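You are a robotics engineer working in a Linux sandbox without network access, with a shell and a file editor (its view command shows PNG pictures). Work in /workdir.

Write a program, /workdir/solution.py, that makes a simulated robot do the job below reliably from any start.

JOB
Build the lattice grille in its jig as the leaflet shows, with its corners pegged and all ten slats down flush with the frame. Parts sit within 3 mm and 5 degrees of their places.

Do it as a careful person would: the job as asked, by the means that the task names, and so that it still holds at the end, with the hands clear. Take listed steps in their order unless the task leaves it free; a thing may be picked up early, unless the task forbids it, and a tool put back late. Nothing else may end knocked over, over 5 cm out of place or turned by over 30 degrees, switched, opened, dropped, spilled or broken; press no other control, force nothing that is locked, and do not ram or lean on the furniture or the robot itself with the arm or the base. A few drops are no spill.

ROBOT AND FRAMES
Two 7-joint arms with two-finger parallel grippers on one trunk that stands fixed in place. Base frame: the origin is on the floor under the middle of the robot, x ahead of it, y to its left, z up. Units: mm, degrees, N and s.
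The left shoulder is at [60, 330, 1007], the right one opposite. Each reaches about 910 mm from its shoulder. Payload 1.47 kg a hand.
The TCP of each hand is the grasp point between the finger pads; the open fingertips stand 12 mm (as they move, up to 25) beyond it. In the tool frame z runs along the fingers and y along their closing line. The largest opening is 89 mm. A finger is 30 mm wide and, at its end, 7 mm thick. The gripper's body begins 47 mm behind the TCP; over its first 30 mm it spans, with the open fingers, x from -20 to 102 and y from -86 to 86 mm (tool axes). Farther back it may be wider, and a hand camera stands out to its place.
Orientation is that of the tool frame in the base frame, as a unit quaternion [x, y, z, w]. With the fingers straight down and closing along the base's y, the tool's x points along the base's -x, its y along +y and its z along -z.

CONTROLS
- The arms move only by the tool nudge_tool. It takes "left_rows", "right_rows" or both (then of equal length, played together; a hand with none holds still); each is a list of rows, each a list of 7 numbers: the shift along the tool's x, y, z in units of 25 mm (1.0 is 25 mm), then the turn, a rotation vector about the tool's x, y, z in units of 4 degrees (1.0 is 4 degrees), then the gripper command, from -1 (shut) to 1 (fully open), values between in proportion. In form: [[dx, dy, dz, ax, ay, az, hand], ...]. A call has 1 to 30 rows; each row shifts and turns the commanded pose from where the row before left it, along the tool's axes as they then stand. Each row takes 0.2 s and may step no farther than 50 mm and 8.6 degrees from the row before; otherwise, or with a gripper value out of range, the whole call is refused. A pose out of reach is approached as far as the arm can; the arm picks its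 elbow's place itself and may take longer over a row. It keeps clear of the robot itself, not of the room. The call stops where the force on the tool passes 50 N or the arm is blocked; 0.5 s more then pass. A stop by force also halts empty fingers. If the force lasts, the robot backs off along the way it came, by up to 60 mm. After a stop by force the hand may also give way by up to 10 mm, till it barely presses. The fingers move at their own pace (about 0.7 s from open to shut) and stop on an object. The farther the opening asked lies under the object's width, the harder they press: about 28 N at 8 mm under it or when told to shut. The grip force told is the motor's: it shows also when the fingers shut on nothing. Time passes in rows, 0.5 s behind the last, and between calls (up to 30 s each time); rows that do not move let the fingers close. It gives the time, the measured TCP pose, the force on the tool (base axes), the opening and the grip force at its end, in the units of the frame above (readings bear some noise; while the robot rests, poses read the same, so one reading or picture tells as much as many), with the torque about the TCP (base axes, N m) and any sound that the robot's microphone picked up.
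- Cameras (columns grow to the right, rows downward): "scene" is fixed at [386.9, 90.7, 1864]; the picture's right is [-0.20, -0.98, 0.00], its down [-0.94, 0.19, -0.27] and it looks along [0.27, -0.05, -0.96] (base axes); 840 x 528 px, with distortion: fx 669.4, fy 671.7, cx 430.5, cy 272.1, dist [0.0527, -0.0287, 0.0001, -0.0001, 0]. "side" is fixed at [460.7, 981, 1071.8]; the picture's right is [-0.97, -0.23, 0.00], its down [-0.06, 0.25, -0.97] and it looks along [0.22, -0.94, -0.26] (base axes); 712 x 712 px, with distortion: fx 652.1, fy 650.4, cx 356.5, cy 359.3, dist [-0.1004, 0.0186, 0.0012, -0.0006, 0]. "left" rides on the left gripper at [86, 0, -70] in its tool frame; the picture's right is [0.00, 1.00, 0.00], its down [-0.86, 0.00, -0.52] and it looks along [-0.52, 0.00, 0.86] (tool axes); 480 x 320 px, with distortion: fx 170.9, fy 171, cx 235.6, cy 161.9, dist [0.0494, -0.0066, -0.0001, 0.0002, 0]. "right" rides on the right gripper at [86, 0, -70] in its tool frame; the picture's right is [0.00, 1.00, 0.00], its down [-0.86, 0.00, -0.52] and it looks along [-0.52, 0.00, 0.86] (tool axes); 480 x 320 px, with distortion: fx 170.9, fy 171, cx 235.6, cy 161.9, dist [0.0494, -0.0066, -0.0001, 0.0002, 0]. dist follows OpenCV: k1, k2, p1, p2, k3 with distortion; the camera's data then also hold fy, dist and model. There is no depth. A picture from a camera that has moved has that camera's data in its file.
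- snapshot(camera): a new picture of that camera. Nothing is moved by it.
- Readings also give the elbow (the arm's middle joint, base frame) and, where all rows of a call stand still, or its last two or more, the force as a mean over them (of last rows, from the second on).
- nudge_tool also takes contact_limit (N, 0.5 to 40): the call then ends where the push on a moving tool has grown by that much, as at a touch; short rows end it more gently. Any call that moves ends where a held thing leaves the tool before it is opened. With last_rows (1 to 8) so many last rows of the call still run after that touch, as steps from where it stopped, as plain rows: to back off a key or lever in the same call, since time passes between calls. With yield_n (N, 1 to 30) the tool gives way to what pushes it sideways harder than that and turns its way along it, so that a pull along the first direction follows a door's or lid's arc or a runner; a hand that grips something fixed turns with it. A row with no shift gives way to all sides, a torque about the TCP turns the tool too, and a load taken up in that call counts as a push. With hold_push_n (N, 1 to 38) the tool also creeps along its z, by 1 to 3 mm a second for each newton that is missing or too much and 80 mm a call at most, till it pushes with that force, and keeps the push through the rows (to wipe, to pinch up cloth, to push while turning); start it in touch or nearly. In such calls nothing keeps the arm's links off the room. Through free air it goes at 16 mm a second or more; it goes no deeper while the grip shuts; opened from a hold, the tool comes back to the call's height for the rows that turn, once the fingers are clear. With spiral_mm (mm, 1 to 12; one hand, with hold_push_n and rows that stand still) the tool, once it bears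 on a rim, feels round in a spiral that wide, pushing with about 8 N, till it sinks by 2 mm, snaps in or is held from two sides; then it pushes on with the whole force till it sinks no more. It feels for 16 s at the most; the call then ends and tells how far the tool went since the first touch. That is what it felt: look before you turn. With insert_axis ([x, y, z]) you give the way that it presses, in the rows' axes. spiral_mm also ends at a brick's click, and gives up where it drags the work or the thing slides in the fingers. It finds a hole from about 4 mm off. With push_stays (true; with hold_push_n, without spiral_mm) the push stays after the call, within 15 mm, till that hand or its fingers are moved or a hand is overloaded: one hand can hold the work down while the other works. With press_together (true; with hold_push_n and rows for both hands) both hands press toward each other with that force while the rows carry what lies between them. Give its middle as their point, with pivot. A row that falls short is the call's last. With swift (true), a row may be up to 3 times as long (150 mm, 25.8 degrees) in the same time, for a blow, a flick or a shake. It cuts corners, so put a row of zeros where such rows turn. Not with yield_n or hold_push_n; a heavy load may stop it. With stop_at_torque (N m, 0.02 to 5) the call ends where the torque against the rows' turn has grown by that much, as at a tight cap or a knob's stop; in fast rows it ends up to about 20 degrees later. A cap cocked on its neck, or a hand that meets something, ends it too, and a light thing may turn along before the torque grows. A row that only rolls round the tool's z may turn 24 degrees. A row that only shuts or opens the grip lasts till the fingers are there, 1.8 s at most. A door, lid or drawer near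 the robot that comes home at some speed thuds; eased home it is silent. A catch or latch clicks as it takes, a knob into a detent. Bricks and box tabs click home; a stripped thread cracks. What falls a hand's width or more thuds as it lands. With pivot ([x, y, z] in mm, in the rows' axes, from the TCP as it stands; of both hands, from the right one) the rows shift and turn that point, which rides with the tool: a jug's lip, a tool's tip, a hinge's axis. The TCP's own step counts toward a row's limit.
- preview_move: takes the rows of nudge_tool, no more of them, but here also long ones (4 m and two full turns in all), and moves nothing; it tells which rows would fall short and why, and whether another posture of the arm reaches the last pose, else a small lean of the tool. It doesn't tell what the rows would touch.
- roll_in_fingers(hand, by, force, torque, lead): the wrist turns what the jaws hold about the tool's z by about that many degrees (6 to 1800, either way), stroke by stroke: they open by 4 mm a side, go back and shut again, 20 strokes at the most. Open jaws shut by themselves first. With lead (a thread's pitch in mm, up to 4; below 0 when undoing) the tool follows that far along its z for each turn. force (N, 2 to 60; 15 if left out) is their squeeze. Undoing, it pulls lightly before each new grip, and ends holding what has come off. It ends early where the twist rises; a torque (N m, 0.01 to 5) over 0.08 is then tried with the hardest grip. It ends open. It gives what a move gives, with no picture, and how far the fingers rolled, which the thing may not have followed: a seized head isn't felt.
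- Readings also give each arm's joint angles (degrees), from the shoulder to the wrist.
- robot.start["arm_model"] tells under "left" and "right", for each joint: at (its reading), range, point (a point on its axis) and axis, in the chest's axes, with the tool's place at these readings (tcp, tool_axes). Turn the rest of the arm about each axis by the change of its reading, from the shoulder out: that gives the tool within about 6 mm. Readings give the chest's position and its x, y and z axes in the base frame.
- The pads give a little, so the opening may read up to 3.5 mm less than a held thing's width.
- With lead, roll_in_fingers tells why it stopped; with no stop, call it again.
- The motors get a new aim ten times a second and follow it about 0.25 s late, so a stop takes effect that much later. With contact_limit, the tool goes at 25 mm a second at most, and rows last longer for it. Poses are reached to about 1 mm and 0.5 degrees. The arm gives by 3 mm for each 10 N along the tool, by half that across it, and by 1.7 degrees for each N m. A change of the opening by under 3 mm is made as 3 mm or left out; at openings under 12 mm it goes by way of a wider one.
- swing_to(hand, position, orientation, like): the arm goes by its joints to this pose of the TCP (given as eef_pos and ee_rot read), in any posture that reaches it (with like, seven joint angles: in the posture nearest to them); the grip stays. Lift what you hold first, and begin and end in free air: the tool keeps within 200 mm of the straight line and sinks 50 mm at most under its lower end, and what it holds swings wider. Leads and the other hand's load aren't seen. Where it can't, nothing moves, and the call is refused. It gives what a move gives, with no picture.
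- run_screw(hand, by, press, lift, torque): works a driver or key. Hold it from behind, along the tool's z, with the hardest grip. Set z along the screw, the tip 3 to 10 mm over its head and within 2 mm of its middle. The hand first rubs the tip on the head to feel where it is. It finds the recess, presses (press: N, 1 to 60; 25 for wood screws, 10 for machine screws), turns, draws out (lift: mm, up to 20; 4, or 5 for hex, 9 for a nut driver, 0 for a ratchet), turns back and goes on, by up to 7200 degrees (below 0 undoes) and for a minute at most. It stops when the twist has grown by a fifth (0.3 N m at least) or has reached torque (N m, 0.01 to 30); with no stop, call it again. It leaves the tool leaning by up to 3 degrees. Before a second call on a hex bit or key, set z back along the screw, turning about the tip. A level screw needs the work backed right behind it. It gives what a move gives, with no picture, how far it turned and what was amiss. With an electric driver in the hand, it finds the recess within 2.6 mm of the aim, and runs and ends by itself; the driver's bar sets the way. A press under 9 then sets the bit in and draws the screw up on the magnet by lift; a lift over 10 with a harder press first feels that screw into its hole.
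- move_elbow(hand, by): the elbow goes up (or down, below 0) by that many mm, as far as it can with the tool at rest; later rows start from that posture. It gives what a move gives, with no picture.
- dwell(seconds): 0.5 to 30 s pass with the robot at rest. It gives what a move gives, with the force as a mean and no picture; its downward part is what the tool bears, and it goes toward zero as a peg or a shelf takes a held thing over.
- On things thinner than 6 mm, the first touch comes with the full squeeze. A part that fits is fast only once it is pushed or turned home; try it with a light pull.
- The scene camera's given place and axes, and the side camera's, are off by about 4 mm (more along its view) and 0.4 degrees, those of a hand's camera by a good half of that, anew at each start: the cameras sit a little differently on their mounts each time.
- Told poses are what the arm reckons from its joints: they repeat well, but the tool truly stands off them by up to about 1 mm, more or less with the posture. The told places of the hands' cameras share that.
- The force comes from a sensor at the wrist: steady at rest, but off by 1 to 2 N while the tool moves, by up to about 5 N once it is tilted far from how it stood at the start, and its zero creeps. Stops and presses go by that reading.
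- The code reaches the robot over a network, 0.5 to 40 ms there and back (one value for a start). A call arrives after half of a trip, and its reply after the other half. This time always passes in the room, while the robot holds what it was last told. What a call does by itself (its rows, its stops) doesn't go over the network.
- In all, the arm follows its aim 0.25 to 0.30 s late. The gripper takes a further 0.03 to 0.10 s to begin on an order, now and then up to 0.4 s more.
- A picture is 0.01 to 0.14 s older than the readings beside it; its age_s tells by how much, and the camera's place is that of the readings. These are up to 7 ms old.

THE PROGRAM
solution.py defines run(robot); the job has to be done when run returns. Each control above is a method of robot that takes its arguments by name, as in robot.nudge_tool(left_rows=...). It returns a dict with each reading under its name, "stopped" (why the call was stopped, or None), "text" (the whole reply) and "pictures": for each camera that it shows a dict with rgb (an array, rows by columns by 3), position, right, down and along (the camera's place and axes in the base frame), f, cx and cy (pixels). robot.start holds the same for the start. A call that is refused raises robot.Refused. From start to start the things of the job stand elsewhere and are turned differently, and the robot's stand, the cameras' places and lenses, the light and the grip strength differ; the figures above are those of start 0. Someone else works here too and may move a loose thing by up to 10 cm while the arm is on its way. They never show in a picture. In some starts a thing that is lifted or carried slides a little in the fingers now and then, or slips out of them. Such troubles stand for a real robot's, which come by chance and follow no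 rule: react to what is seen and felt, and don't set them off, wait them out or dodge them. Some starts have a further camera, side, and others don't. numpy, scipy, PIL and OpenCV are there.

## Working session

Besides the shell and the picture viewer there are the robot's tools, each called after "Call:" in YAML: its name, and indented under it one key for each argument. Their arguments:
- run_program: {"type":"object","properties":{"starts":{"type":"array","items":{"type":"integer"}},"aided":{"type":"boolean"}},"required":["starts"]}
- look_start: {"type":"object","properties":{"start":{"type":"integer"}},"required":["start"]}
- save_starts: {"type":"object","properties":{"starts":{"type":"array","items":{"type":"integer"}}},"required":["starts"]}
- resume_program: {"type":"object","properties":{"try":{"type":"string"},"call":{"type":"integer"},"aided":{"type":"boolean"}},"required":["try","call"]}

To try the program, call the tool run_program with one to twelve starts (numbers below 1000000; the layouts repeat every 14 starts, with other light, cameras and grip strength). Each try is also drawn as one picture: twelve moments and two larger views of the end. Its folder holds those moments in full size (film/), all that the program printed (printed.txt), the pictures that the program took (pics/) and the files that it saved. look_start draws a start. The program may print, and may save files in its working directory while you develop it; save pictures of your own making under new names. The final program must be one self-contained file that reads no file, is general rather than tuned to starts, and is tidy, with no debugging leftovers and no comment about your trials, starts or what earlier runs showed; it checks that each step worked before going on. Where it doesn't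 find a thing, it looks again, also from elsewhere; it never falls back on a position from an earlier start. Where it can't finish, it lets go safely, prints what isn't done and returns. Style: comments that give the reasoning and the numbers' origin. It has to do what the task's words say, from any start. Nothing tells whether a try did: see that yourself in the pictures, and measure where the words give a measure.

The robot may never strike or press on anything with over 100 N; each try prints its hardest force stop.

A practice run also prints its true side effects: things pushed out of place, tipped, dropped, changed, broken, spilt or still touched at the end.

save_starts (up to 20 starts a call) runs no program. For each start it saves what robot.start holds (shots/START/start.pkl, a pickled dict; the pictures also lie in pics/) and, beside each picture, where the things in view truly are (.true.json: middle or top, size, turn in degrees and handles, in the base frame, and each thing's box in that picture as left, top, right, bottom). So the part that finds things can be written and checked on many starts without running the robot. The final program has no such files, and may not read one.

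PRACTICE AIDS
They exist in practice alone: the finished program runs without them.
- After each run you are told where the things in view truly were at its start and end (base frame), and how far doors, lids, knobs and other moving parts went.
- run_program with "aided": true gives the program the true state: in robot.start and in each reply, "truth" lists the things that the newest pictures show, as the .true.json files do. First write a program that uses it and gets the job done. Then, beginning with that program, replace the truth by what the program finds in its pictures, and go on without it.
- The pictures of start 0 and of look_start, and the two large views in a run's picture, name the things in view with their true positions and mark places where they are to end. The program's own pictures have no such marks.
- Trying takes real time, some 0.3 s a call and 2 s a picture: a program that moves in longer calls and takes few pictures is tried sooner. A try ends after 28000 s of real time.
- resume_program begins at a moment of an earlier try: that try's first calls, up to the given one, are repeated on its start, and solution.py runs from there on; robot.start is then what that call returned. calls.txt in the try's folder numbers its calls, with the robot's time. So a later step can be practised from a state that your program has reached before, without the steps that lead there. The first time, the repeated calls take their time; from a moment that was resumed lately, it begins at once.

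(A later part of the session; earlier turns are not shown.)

```bash
cd /workdir/dev; ls; wc -l src/*; cat src/10_geometry.py src/20_shapes.py
```

```text
build.py
crop.py
d0.py
d1.py
d10.py
d2.py
d3.py
d4.py
d5.py
d6.py
d7.py
d8.py
d9.py
devkit.py
e1.py
e2.py
e3.py
e4.py
e5.py
e6.py
geo.json
geo.pkl
geo.py
k2.py
k3.py
keep.pkl
keep.py
lib.py
m.sh
mont.py
n.sh
out
q.py
rect.py
replay.py
src
src_v1
src_v2
sub.py
t1.py
t10.py
t11.py
t2.py
t3.py
t4.py
t5.py
t6.py
t7.py
t8.py
t9.py
tab.py
v0.py
worlds.pkl
xlib.py
z.sh
   74 src/10_geometry.py
  254 src/20_shapes.py
  238 src/30_vision.py
   74 src/40_survey.py
  150 src/45_stray.py
  233 src/50_arm.py
  268 src/60_plan.py
  592 src/70_job.py
 1883 total
import collections
import functools
import itertools

import cv2
import numpy as np
from scipy.ndimage import gaussian_filter1d
from scipy.spatial.transform import Rotation

# ---------------------------------------------------------------------------
# Poses: 4 x 4 matrices in the base frame, mm and degrees
# ---------------------------------------------------------------------------

inv = np.linalg.inv
norm = np.linalg.norm


def step(x=0.0, y=0.0, z=0.0, rx=0.0, ry=0.0, rz=0.0):
    """The pose with this origin and this rotation vector."""
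    pose = np.eye(4)
    pose[:3, :3] = cv2.Rodrigues(np.radians([rx, ry, rz]))[0]
    pose[:3, 3] = x, y, z
    return pose


def between(a, b):
    """The six numbers of the step that leads from a to b, in a's axes."""
    d = inv(a) @ b
    return np.r_[d[:3, 3], Rotation.from_matrix(d[:3, :3]).as_rotvec(degrees=True)]


def apply(pose, points):
    """The points as the pose, or each of a stack of poses, places them."""
    shift = pose[:3, 3] if pose.ndim == 2 else pose[..., None, :3, 3]
    return np.asarray(points) @ pose[..., :3, :3].swapaxes(-1, -2) + shift


def raised(pose, height):
    return step(z=height) @ pose


def stepped(pose, frame, six):
    """The pose after a step that is given in the axes of another frame."""
    return frame @ step(*six) @ inv(frame) @ pose


def heading(vector):
    return np.degrees(np.arctan2(vector[1], vector[0]))


def wrapped(angle):
    return (angle + 180) % 360 - 180


def unit(v):
    return v / np.maximum(norm(v, axis=-1, keepdims=True), 1e-9)


def dot(a, b):
    return (a * b).sum(-1)


def tilt_of(pose):
    return np.degrees(np.arccos(np.clip(pose[..., 2, 2], -1, 1)))


def grid(*axes):
    return np.array(list(itertools.product(*axes)), float)


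def row(count, pitch):
    """Evenly spaced places, centred on zero."""
    return (np.arange(count) - (count - 1) / 2) * pitch


# ---------------------------------------------------------------------------
# The things: sizes were measured by fitting these models to close pictures
# ---------------------------------------------------------------------------

BENCH_Z = 740.0       # the bench top; the jig's fit corrects it
BENCH_FRONT = 530.0   # its front edge is at most this far ahead
LEAFLET = 930.0       # and the leaflet's foot at least this far
PITCH = 33.4          # from slat to slat, both ways
BAR_WIDTH, BAR_HEIGHT, LAP = 24.0, 28.0, 14.0
SLAT_WIDTH, SLAT_HEIGHT = 8.0, 24.0
NOTCH = 8.8           # so a slat has 0.4 mm of play to each side
RAIL_X, STILE_Y = 91.4, 125.0   # the frame's centre lines in the jig
BOARD, STOP_HEIGHT = 8.8, 9.4
RACK_PITCH, RACK_FLOOR = 38.0, 6.0
PEG_PITCH, PEG_FLOOR, SHANK, SHANK_WIDTH = 46.0, 3.0, 24.0, 7.2

# Colours of upward faces under middling light; only their ratios are used.
(GREEN, OAK, SHADED_OAK, PLY, BLUE, MAPLE, WALNUT, RACK_WOOD, PINE, EBONY, HOLE) = range(11)
COLOURS = np.array([(74, 86, 68), (158, 125, 74), (100, 78, 45), (128, 104, 65), (72, 93, 103),
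                    (190, 178, 140), (86, 68, 51), (103, 85, 57), (183, 161, 105), (74, 68, 58),
                    (50, 36, 22)], np.float32)
SIDE_SHADE = 0.55     # upright faces get about half the light
CIRCLE = np.array([step(rz=angle)[:3, 0] for angle in row(24, 15)])


class Boxes:
    """A shape made of boxes (x0, x1, y0, y1, z0, z1, colour) and bored holes.

    Its origin is the middle of its underside; x runs along its length.
    """

    def __init__(self, name, boxes, holes=(), turns=(0,)):
        self.name, self.holes, self.turns = name, holes, turns
        self.boxes = boxes = np.array(boxes, float)
        self.low, self.high = np.sort(boxes[:, :6].reshape(-1, 3, 2)).transpose(2, 0, 1)
        self.colours = boxes[:, 6].astype(int)
        self.bounds = np.array([self.low.min(0), self.high.max(0)])
        self.size = self.bounds[1] - self.bounds[0]
        self.outline = None

    def contains(self, points, margin=0.0):
        points = points[:, None]
        return ((points > self.low - margin) & (points < self.high + margin)).all(2).any(1)

    def edges(self, eye):
        """Points every 2.5 mm on the outer edges, and the edges' directions."""
        if self.outline is None:
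            cuts = [np.unique(np.r_[self.low[:, a], self.high[:, a]].round(3)) for a in range(3)]
            points, directions = [], []
            for a in range(3):
                spots = np.concatenate([(c + d) / 2 + row(int((d - c + 0.5) / 2.5), 2.5)
                                        for c, d in zip(cuts[a], cuts[a][1:])])
                trial = grid(*[spots if b == a else cuts[b] for b in range(3)])
                around = grid(*[[0] if b == a else [-0.02, 0.02] for b in range(3)])
                # On an outer edge just one of the four quarters around is solid.
                points.append(trial[sum(self.contains(trial + q) for q in around) == 1])
                directions.append(np.tile(np.eye(3)[a], (len(points[-1]), 1)))
            for *centre, radius in self.holes:
                points.append(centre + radius * CIRCLE)
                directions.append(np.cross([0, 0, 1], CIRCLE))
            self.outline = np.vstack(points), np.vstack(directions)
        return self.outline

    def hit(self, eye, rays):
        """Per ray: distance (inf for a miss), normal, colour and a number for the face."""
        a, b = (self.low - eye) / rays[:, None], (self.high - eye) / rays[:, None]
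        enter = np.minimum(a, b)
        far = enter.max(2)
        far[(far > np.maximum(a, b).min(2)) | (far < 0)] = np.inf
        each, box = np.arange(len(rays)), far.argmin(1)
        far, axis = far[each, box], enter[each, box].argmax(1)
        spot = eye + np.minimum(far, 1e4)[:, None] * rays
        colour, face = self.colours[box], 1000 * axis + spot[each, axis].round(1)
        for *centre, radius in self.holes:
            bored = (axis == 2) & (norm(spot - centre, axis=1) < radius)
            colour[bored], face[bored] = HOLE, 3000
        return far, -np.eye(3)[axis] * np.sign(rays), colour, face


class Cones:
    """A round shape made of cone frusta (z0, z1, radius at z0, radius at z1)."""

    def __init__(self, name, cones, colour):
        self.name, self.cones, self.colours = name, cones, [colour]
        self.turns = range(0, 360, 30)
        radius = np.max(np.array(cones)[:, 2:])
        self.bounds = np.array([(-radius, -radius, 0), (radius, radius, cones[-1][1])])
        self.size = self.bounds[1] - self.bounds[0]

    def contains(self, points, margin=0.0):
        out, z = norm(points[:, :2], axis=1) - margin, points[:, 2]
        return np.any([(z > z0 - margin) & (z < z1 + margin) & (out < max(r0, r1))
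                       for z0, z1, r0, r1 in self.cones], axis=0)

    def edges(self, eye):
        """Points on the rims and on the flanks' outline as seen from eye."""
        points, directions = [], []
        for z0, z1, r0, r1 in self.cones:
            for z, r in (z0, r0), (z1, r1):
                points.extend(r * CIRCLE + [0, 0, z])
                directions.extend(np.cross([0, 0, 1], CIRCLE))
            slope = (r1 - r0) / (z1 - z0)
            graze = (r0 + slope * (eye[2] - z0)) / max(norm(eye[:2]), 1e-6)
            if abs(graze) < 1:
                for z, side in grid(np.arange(z0 + 1, z1, 1.5), (-1, 1)):
                    a = np.arctan2(eye[1], eye[0]) + side * np.arccos(graze)
                    r = r0 + slope * (z - z0)
                    points.append((r * np.cos(a), r * np.sin(a), z))
                    directions.append((slope * np.cos(a), slope * np.sin(a), 1))
        return np.array(points), np.array(directions)

    def hit(self, eye, rays):
        """As Boxes.hit."""
        fars, normals = [], []
        for z0, z1, r0, r1 in self.cones:
            for z, r, sign in (z0, r0, -1), (z1, r1, 1):
                far = (z - eye[2]) / rays[:, 2]
                met = norm(eye[:2] + far[:, None] * rays[:, :2], axis=1) < r
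                fars.append(np.where(met, far, np.inf))
                normals.append(np.tile([0.0, 0.0, sign], (len(rays), 1)))
            slope = (r1 - r0) / (z1 - z0)
            r, growth = r0 + slope * (eye[2] - z0), slope * rays[:, 2]
            a = dot(rays[:, :2], rays[:, :2]) - growth ** 2
            b = rays[:, :2] @ eye[:2] - r * growth
            root = b * b - a * (eye[:2] @ eye[:2] - r * r)
            far = (-b - np.sqrt(abs(root))) / a
            spot = eye + far[:, None] * rays
            fars.append(np.where((root > 0) & (spot[:, 2] > z0) & (spot[:, 2] < z1), far, np.inf))
            normals.append(unit(spot * [1, 1, 0]))
        each, face = np.arange(len(rays)), np.argmin(fars, axis=0)
        return (np.array(fars)[face, each], np.array(normals)[face, each],
                np.full(len(rays), self.colours[0]), face)


def teeth(half_length, notches, width=NOTCH):
    """The stretches (from, to) that a row of notches leaves standing."""
    flanks = (row(notches, PITCH)[:, None] + [-width / 2, width / 2]).ravel()
    return np.r_[-half_length, flanks, half_length].reshape(-1, 2)


def frame_bar(name, hole_x, notches, lap_z):
    """A rail or stile: notches on its +y side, a bored half lap at each end."""
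    w, shoulder, floor = BAR_WIDTH / 2, hole_x - 12.45, BAR_HEIGHT - SLAT_HEIGHT
    boxes = [(-shoulder, shoulder, -w, 4, 0, BAR_HEIGHT, OAK),
             (-shoulder, shoulder, 4, w, 0, floor, SHADED_OAK)]
    boxes += [(a, b, 4, w, floor, BAR_HEIGHT, OAK) for a, b in teeth(shoulder, notches)]
    boxes += [(s * shoulder, s * (hole_x + w), -w, w, lap_z, lap_z + LAP, OAK) for s in (-1, 1)]
    holes = [(s * hole_x, 0, z, 4.1) for s in (-1, 1) for z in (lap_z, lap_z + LAP)]
    return Boxes(name, boxes, holes)


def slat(name, half_length, notches, width, comb_z, colour):
    """A slat, notched through the half of its height that begins at comb_z."""
    w, half = SLAT_WIDTH / 2, SLAT_HEIGHT / 2
    boxes = [(-half_length, half_length, -w, w, half - comb_z, SLAT_HEIGHT - comb_z, colour)]
    boxes += [(a, b, -w, w, comb_z, comb_z + half, colour)
              for a, b in teeth(half_length, notches, width)]
    return Boxes(name, boxes, turns=(0, 180))


def loaded(rack, part, count):
    """A rack with its slats as one shape: the row is easier to find than any one of them."""
    slats = [part.boxes + [0, 0, y, y, RACK_FLOOR, RACK_FLOOR, 0] for y in row(count, RACK_PITCH)]
    return Boxes(rack.name, np.vstack([rack.boxes] + slats), turns=rack.turns)


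RAIL = frame_bar("rail", STILE_Y, 6, 0)
STILE = frame_bar("stile", RAIL_X, 4, LAP)
MAPLE_SLAT = slat("maple slat", 86.8, 4, NOTCH, SLAT_HEIGHT / 2, MAPLE)
WALNUT_SLAT = slat("walnut slat", 120.3, 6, 9.0, 0, WALNUT)
PEG = Cones("peg", [(0, 1.5, 2.4, 3.6), (1.5, SHANK, 3.6, 3.6), (SHANK, 36, 7.4, 6.2)], EBONY)
PEG_BLOCK = Boxes("peg block", [(-88, 88, -17.1, 17.1, 0, 27, PINE)], turns=(0, 180))
MAPLE_RACK = Boxes("maple rack", [(-52, 52, -109, 109, 0, 13.6, RACK_WOOD)], turns=(0, 180))
WALNUT_RACK = Boxes("walnut rack", [(-62, 62, -71, 71, 0, 13.6, RACK_WOOD)], turns=(0, 180))
JIG = Boxes("jig", [(-121.9, 121.9, -155.5, 155.5, 0, BOARD, PLY)] + [
    (a * x0, a * x1, b * y0, b * y1, BOARD, BOARD + STOP_HEIGHT, BLUE)
    for a, b in grid((-1, 1), (-1, 1))
    for x0, x1, y0, y1 in [(104.6, 117.7, 94, 138.1), (74.6, 117.7, 138.1, 151.3),
                           (67.9, 78.7, 58.1, 75.5)]], turns=(0, 180))
BENCH = Boxes("bench", [(-3000, 3000, -3000, 3000, -30, 0, GREEN)])


def finger_length(gap):
    """How far the tips stand beyond the TCP, from touching the bench at these openings."""
    return np.interp(gap, [0, 24, 40, 60, 89], [25.0, 25.4, 24.3, 21.3, 12.5])


@functools.cache
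def gripper_shape(gap, margin, camera=True):
    """Pads, their backs, links, housing and camera, in tool axes, grown by margin."""
    tip, pad = finger_length(gap), gap / 2
    fingers = [(15.5, pad, pad + 7, tip - 40, tip - 3), (12, pad, pad + 7, tip - 3, tip),
               (8.5, pad, pad + 13.5, tip - 42, tip - 7.5), (15, pad, pad + 20, tip - 50, tip - 38),
               (15, min(pad, 12), pad + 32, -60, tip - 47), (9, pad, 54 + 0.36 * gap, -65, tip - 56)]
    boxes = [(-x, x, *sorted([s * y0, s * y1]), z0, z1)
             for x, y0, y1, z0, z1 in fingers for s in (-1, 1)]
    boxes += [(-22, 22, -54, 54, -70, -45), (-37, 33, -56, 56, -150, -62)]
    boxes += [(33, 102, -22, 22, -110, -47)] * camera
    return Boxes("gripper", [(*box + margin * np.tile([-1, 1], 3), HOLE) for box in boxes])


class Thing:
    """A shape and where it is believed to be."""

    def __init__(self, shape, pose):
        self.shape, self.pose = shape, pose
        self.pivot = None     # while it is held: the frame between the pads, in its own

    def at(self, *point):
        return apply(self.pose, point)

    def corners(self):
        return apply(self.pose, grid(*self.shape.bounds.T))

    @property
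    def centre(self):
        return self.at(*self.shape.bounds.mean(0))

    @property
    def axis(self):
        """The direction of its length."""
        return self.pose[:3, 2 if self.shape is PEG else 0]

    @property
    def length(self):
        return self.shape.size.max()

    def ends(self, beyond=0.0):
        return self.centre + np.outer(row(2, self.length + 2 * beyond), self.axis)

    @property
    def frame(self):
        """The axes in which it shifts and turns: the grip's, or else level ones along it."""
        if self.pivot is None:
            return step(*self.centre, rz=heading(self.axis))
        return self.pose @ self.pivot

    def touches(self, others, margin):
        """Whether it comes within margin of any of the others."""
        def enters(a, b):
            points = apply(inv(b.pose) @ a.pose, a.shape.edges(np.zeros(3))[0])
            low, high = b.shape.bounds + [[-margin], [margin]]
            return b.shape.contains(points[((points > low) & (points < high)).all(1)], margin).any()

        return any(enters(self, other) or other.shape is not BENCH and enters(other, self)
                   for other in others)

    def free_run(self, way, most, others):
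        """How far, up to most, it can shift in this direction before it meets any of the others."""
        for length in np.r_[0:most:4, most]:
            if Thing(self.shape, step(*length * way) @ self.pose).touches(others, -0.5):
                return length - 4
        return most
```

```bash
cd /workdir/dev; cat src/30_vision.py src/40_survey.py
```

```text
# ---------------------------------------------------------------------------
# Seeing: the models' edges are laid over a picture and drawn onto its edges
# ---------------------------------------------------------------------------

# Log colours are mixed into brightness, red against green and green against
# blue. Hue counts more, because the shading of a face is only roughly known.
TONE_MIX = np.array([[0.25, 0.3, 0.15], [1.6, -1.6, 0.0], [0.0, 1.0, -1.0]], np.float32)
DEEP_SHADOW = 0.55    # in tone: the board between the slats has 0.4 of its brightness
BEVEL = 0.35          # mm; how much a walnut slat's broken edge takes off its lit top
EDGE_SIGMA = 0.6      # px; three times the scatter, as neighbours' errors are alike
FAR_AND_NEAR = 4, 2.5, 1.5    # px; how far the rounds of a usual fit seek for edges


def tone(rgb):
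    """Colour in a form whose differences don't depend on exposure or colour cast."""
    return np.log(np.maximum(rgb, 0) + 10) @ TONE_MIX.T


def cast(things, eye, rays):
    """What each ray meets first: distance, number of the thing, face, upness and colour."""
    far, who = np.full(len(rays), 1e5), np.full(len(rays), -1)
    face, up, colour = np.zeros(len(rays)), np.ones(len(rays)), np.zeros(len(rays), int)
    for number, thing in enumerate(things):
        origin, local = apply(inv(thing.pose), eye), rays @ thing.pose[:3, :3] + 1e-12
        a, b = (thing.shape.bounds[:, None] - origin) / local
        leave = np.maximum(a, b).min(1)
        some = np.flatnonzero((np.minimum(a, b).max(1) < np.minimum(leave, far)) & (leave > 0))
        if len(some):
            distance, normal, paint, side = thing.shape.hit(origin, local[some])
            first = distance < far[some]
            some = some[first]
            far[some], who[some], face[some] = distance[first], number, side[first]
            up[some], colour[some] = normal[first] @ thing.pose[2, :3], paint[first]
    return far, who, face, up, colour


class Offset:
    """A small unknown correction of a camera's pose; fit() treats it as it does a thing."""

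    def __init__(self):
        self.pose = np.eye(4)

    @property
    def frame(self):
        return self.pose


class View:
    """A picture. mount corrects its camera's told pose, slop the arm's error in this posture."""

    def __init__(self, picture, mount):
        self.rgb = picture["rgb"].astype(np.float32)
        self.matrix = np.array([[picture["f"], 0, picture["cx"]],
                                [0, picture.get("fy", picture["f"]), picture["cy"]], [0, 0, 1]])
        self.distortion = np.array(picture.get("dist", np.zeros(5)), float)
        self.told = step(*picture["position"])
        axes = np.c_[picture["right"], picture["down"], picture["along"]]
        self.told[:3, :3] = Rotation.from_matrix(axes).as_matrix()
        self.mount, self.slop = mount, Offset()
        self.screens = []     # parts of the robot that stand in the picture

    @property
    def pose(self):
        return self.told @ self.mount.pose @ self.slop.pose

    def project(self, points):
        local = apply(inv(self.pose), points)
        x, y = np.moveaxis(local[..., :2] / np.maximum(local[..., 2:], 1e-3), -1, 0)
        k1, k2, p1, p2, k3 = self.distortion
        r2 = np.minimum(x * x + y * y, 4)    # the polynomial holds only inside the picture
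        k = 1 + r2 * (k1 + r2 * (k2 + r2 * k3))
        bent = np.stack([x * k + 2 * p1 * x * y + p2 * (r2 + 2 * x * x),
                         y * k + 2 * p2 * x * y + p1 * (r2 + 2 * y * y)], -1)
        return bent * self.matrix.diagonal()[:2] + self.matrix[:2, 2]

    def rays(self, pixels):
        flat = cv2.undistortPointsIter(pixels.reshape(-1, 1, 2), self.matrix, self.distortion,
                                       None, None, (cv2.TERM_CRITERIA_COUNT, 12, 0))[:, 0]
        return unit(np.c_[flat, np.ones(len(flat))]) @ self.pose[:3, :3].T

    def shows(self, pixels, border=5):
        return ((pixels > border) & (pixels < np.array(self.rgb.shape[1::-1]) - border - 1)).all(-1)

    def flow(self, points, pose):
        """Pixels that points move per mm or degree of a step of pose: points x 6 x 2."""
        here, local = self.project(points), apply(inv(pose), points)
        return np.stack([self.project(apply(pose @ step(*small), local)) - here
                         for small in 0.01 * np.eye(6)], 1) / 0.01


def sample(image, pixels, how=cv2.INTER_LINEAR):
    spots = pixels.reshape(len(pixels), -1, 2).astype(np.float32)
    return cv2.remap(image, spots, None, how).reshape(*pixels.shape[:-1], -1)


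class Outline:
    """The edge points of a thing that a view should show, and the change of tone across each."""

    def __init__(self, view, thing, others):
        self.view = view
        eye = view.pose[:3, 3]
        points, directions = thing.shape.edges(apply(inv(thing.pose), eye))
        points, directions = apply(thing.pose, points), directions @ thing.pose[:3, :3].T
        pixels = view.project(points)
        along = view.project(points + directions) - pixels
        depth = norm(points - eye, axis=1)
        # Edges seen nearly end on have no clear direction.
        keep = view.shows(pixels) & (norm(along, axis=1) * depth > 0.35 * view.matrix[0, 0])
        points, pixels, along, depth = points[keep], pixels[keep], unit(along[keep]), depth[keep]
        lengthwise = abs(directions[keep] @ thing.axis) > 0.7
        across, change = along[:, ::-1] * [-1, 1], np.zeros((0, 3))
        keep = np.zeros(0, bool)
        if len(points):
            # Rays just beside the edge tell whether it is in sight; rays 2 px
            # off tell whether another edge lies near enough to blur into it.
            beside = pixels[:, None] + across[:, None] * np.array([[-2], [-0.05], [0.05], [2]])
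            scene = [thing] + view.screens + [other for other in others if other is not thing]
            rays = view.rays(beside)
            far, who, face, up, colour = (a.reshape(-1, 4) for a in cast(scene, eye, rays))
            face = face + 1e4 * who
            shade = np.interp(up, [0.2, 0.8], [SIDE_SHADE, 1])
            tones = tone(COLOURS[colour] * shade[..., None])
            change = tones[:, 2] - tones[:, 1]
            # Floors and flanks may lie in deep shadow: count only on the
            # difference in brightness that is there either way.
            floor = np.isin(colour, [GREEN, PLY, RACK_WOOD])
            dim = DEEP_SHADOW * (floor | (up < 0.5))
            change[:, 0] = np.clip(0, change[:, 0] - dim[:, 2], change[:, 0] + dim[:, 1])
            on_edge = abs(far[:, 1:3] - depth[:, None]) < 1.5
            own = who[:, 1:3] == 0
            if thing.shape is WALNUT_SLAT:
                # Its dark bevel doesn't show against a floor, so there it looks narrower.
                inward = -np.diff(1.0 * floor[:, 1:3]) * across
                pixels = pixels + inward * BEVEL * view.matrix[0, 0] / depth[:, None]
            if thing.shape is PEG:
                # It is so dark that nothing shows but its silhouette.
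                face[who == 0], lost = 0, own.all(1)
            else:
                # Where a face stands on another thing, the edge is lost in shadow.
                lost = on_edge.all(1) & ~own.all(1) & (own & (up[:, 1:3] < 0.5)).any(1)
            # Behind a lifted part there may be the room or the leaflet, of any colour.
            ahead = eye[0] + far * rays[:, 0].reshape(-1, 4)
            lost |= ((far > depth[:, None] + 50) & ((ahead < BENCH_FRONT) | (ahead > LEAFLET))).any(1)
            keep = ((on_edge & own).any(1) & (far[:, 1:3].min(1) > depth - 1.5) & ~lost
                    & (face[:, 0] == face[:, 1]) & (face[:, 2] == face[:, 3])
                    & ~((who > 0) & (who <= len(view.screens))).any(1)
                    & (norm(change, axis=1) > 0.12))
        self.points, self.pixels, self.change = points[keep], pixels[keep], change[keep]
        self.along, self.across, self.lengthwise = along[keep], across[keep], lengthwise[keep]

    def __len__(self):
        return len(self.points)

    def measure(self, reach):
        """Per point: how many pixels across the true edge lies, and whether one was found."""
        ticks = np.arange(-reach - 2, reach + 2.01, 0.25)
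        spots = (self.pixels[:, None, None] + self.across[:, None, None] * ticks[:, None, None]
                 + self.along[:, None, None] * row(3, 1.0)[:, None])
        profile = sample(self.view.rgb, spots, cv2.INTER_CUBIC).mean(2)
        steep = norm(gaussian_filter1d(profile, 2.8, axis=1, order=1), axis=2)
        tones = tone(gaussian_filter1d(profile, 2.0, axis=1))
        seen = tones[:, 14:-2] - tones[:, 2:-14]      # over 1.5 px to each side
        share = dot(seen, self.change[:, None]) / dot(self.change, self.change)[:, None]
        before, here, after = steep[:, 7:-9], steep[:, 8:-8], steep[:, 9:-7]
        ticks = ticks[8:-8]
        worth = ((here >= before) & (here > after) & (share > 0.25)) * np.minimum(share, 1)
        worth = worth * np.sqrt(here)
        each, best = np.arange(len(self)), (worth * np.exp(-(ticks / reach) ** 2)).argmax(1)
        peak = 0.125 * (before - after) / np.minimum(before - 2 * here + after, -1e-6)
        return ticks[best] + np.clip(peak[each, best], -0.2, 0.2), worth[each, best] > 0


def agreement(views, thing, others):
    """The share of the thing's edges that the pictures bear out: those along it, those across."""
    seen, due = np.zeros(2), np.full(2, 5.0)      # so that a few points prove nothing
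    for outline in filter(len, (Outline(view, thing, others) for view in views)):
        miss, found = outline.measure(1.5)
        kinds = np.array([outline.lengthwise, ~outline.lengthwise])
        seen += (kinds & found & (abs(miss) < 1)).sum(1)
        due += kinds.sum(1)
    return seen / due


def search(views, thing, others, steps):
    """Move the thing by that one of the steps after which its outline fits best."""
    # Among equals, the smallest step wins.
    score = -0.01 * norm(steps / (abs(steps).max(0) + 1e-9), axis=1)
    for view in views:
        outline = Outline(view, thing, others)
        if len(outline) < 8:
            continue
        # Edges along the thing are many and those across it few; both get the same say.
        flow = view.flow(outline.points, thing.frame)
        crosswise = abs(dot(unit(flow[:, 0]), outline.across)) > 0.5
        some = np.concatenate([kind[::len(kind) // 90 + 1] for kind in
                               (np.flatnonzero(crosswise), np.flatnonzero(~crosswise))])
        spots = outline.pixels[some] + np.einsum("sk,pkc->spc", steps, flow[some], optimize=True)
        tones, side = tone(cv2.GaussianBlur(view.rgb, (0, 0), 0.8)), 1.5 * outline.across[some]
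        change = outline.change[some].astype(np.float32)
        share = dot(sample(tones, spots + side) - sample(tones, spots - side), change)
        score += (np.clip(share / dot(change, change), -0.3, 0.8) * view.shows(spots)).mean(1)
    thing.pose = stepped(thing.pose, thing.frame, steps[score.argmax()])


def fit(views, things, others, slack, reaches=(2.5, 1.5)):
    """Robust least squares on the edges of things, which others may hide.

    slack maps each thing or camera offset that may change to how far its six
    numbers may be off (one sigma). Each round seeks edges within its reach.
    """
    free = list(slack)
    gone = np.zeros(6 * len(free))
    stiffness = np.maximum(np.concatenate([slack[item] for item in free]), 1e-3) ** -2.0
    for reach in reaches:
        slopes, misses = [np.zeros((0, 6 * len(free)))], [np.zeros(0)]
        for view, thing in itertools.product(views, things):
            outline = Outline(view, thing, others)
            if len(outline):
                miss, found = outline.measure(reach)
                slope = np.zeros((len(outline), len(free), 6))
                for item, pose, sign in ((thing, thing.frame, 1), (view.mount, view.pose, -1),
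                                         (view.slop, view.pose, -1)):
                    if item in slack:
                        slope[:, free.index(item)] = sign * dot(view.flow(outline.points, pose),
                                                                outline.across[:, None])
                slopes.append(slope[found].reshape(-1, 6 * len(free)))
                misses.append(miss[found])
        slope, miss = np.vstack(slopes), np.concatenate(misses)
        change = np.zeros(len(gone))
        for scale in reach, reach / 2, 0.75, 0.75:
            weight = (1 + ((miss - slope @ change) / scale) ** 2) ** -2 / EDGE_SIGMA ** 2
            change = np.linalg.solve((slope.T * weight) @ slope + np.diag(stiffness),
                                     (slope.T * weight) @ miss - stiffness * gone)
        gone += change
        for item, small in zip(free, change.reshape(-1, 6)):
            item.pose = stepped(item.pose, item.frame, small)


# ---------------------------------------------------------------------------
# Finding things anywhere on the bench in the scene camera's picture
# ---------------------------------------------------------------------------

CELL = 2.0            # mm; about a pixel of the scene camera
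MAP_X, MAP_Y = np.arange(470, 1080, CELL), np.arange(-600, 700, CELL)   # all the arms can reach
FLAT = np.array([1, 1, 0, 0, 0, 1])    # the steps that a thing lying on the bench can make


def likeness(view, colour, height):
    """A map of the bench from above: how much the level at this height looks like the colour."""
    pixels = view.project(grid(MAP_X, MAP_Y, [height])).reshape(len(MAP_X), len(MAP_Y), 2)
    tones = tone(sample(view.rgb, pixels))
    # The green top fills most of the map and serves as the grey card.
    seen = tones[view.shows(pixels)]
    green = np.median(seen[seen[:, 1] < np.percentile(seen[:, 1], 45)], axis=0)
    miss = tones - green - (tone(COLOURS[colour]) - tone(COLOURS[GREEN]))
    return np.exp(-dot(miss, miss) / (2 * 0.13 ** 2)).astype(np.float32)


def candidates(view, thing, others, count):
    """The best few poses, shifted and turned on the bench, at which the thing's top shows."""
    stance = step(*-thing.pose[:2, 3], 0) @ thing.pose
    stance = step(rz=-heading(stance[:3, 0])) @ stance
    corners = Thing(thing.shape, stance).corners()
    top, radius = corners[:, 2].max(), norm(corners[:, :2], axis=1).max()
    like = likeness(view, thing.shape.colours[-1], top)
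    eye = view.pose[:3, 3]
    for other in others:
        shadow = other.corners()
        if shadow[:, 2].max() > top - 8:
            shadow = eye + (shadow - eye) * (top - eye[2]) / (shadow[:, 2:] - eye[2])
            cells = (shadow[:, 1::-1] - [MAP_Y[0], MAP_X[0]]) / CELL
            cv2.fillConvexPoly(like, cv2.convexHull(cells.round().astype(np.int32)), 0)
    ticks = row(2 * int(radius / CELL) + 13, CELL)
    level = top - (18 if thing.shape is RAIL else 5)    # a rail's low laps look like its top
    face = thing.shape.contains(apply(inv(stance), grid(ticks, ticks, [level])))
    face = face.reshape(len(ticks), -1).astype(np.float32)
    rim = cv2.dilate(face, np.ones((11, 11))) - face
    # The colour should fill the face and stop at its rim. The ends count
    # most, as they alone tell a rail from a stile.
    face, rim = (part * (1 + 6 * (ticks[:, None] / radius) ** 4) for part in (face, rim))
    pattern = (face / face.sum() - rim / rim.sum()).astype(np.float32)
    best, best_yaw = np.full(like.shape, -1.0), np.zeros(like.shape)
    for yaw in range(0, 180, 3):
        turn = cv2.getRotationMatrix2D((len(ticks) // 2,) * 2, yaw, 1)
        score = cv2.filter2D(like, -1, cv2.warpAffine(pattern, turn, pattern.shape),
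                             borderType=cv2.BORDER_CONSTANT)
        best_yaw[score > best], best = yaw, np.maximum(score, best)
    for _ in range(count):
        i, j = np.unravel_index(best.argmax(), best.shape)
        pose = step(MAP_X[i], MAP_Y[j], rz=best_yaw[i, j])
        yield pose @ stance, best[i, j]
        cells = (apply(pose, corners * 1.5)[:, 1::-1] - [MAP_Y[0], MAP_X[0]]) / CELL
        cv2.fillConvexPoly(best, cv2.convexHull(cells.round().astype(np.int32)), -1)


def find(view, thing, others):
    """Look for the thing all over the bench, others left aside. True if it was found."""
    trials = []
    for pose, score in candidates(view, thing, others, 3):
        for turn in (0,) if 180 in thing.shape.turns else (0, 180):
            trial = Thing(thing.shape, pose @ step(rz=turn))
            search([view], trial, others, grid(row(9, 1.5), row(5, 1.5), [0], [0], [0], row(5, 0.8)))
            fit([view], [trial], others, {trial: 3 * FLAT})
            trials.append((score + agreement([view], trial, others).mean(), trial.pose))
    print('   ', thing.shape.name, np.array([t[0] for t in trials])) if VERBOSE else 0  #DEV
    worth, pose = max(trials, key=lambda trial: trial[0])
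    thing.worth = [t[0] for t in trials] #DEV
    if worth > 0.8:
        thing.pose = pose
    return worth > 0.8
VERBOSE = False  #DEV
```

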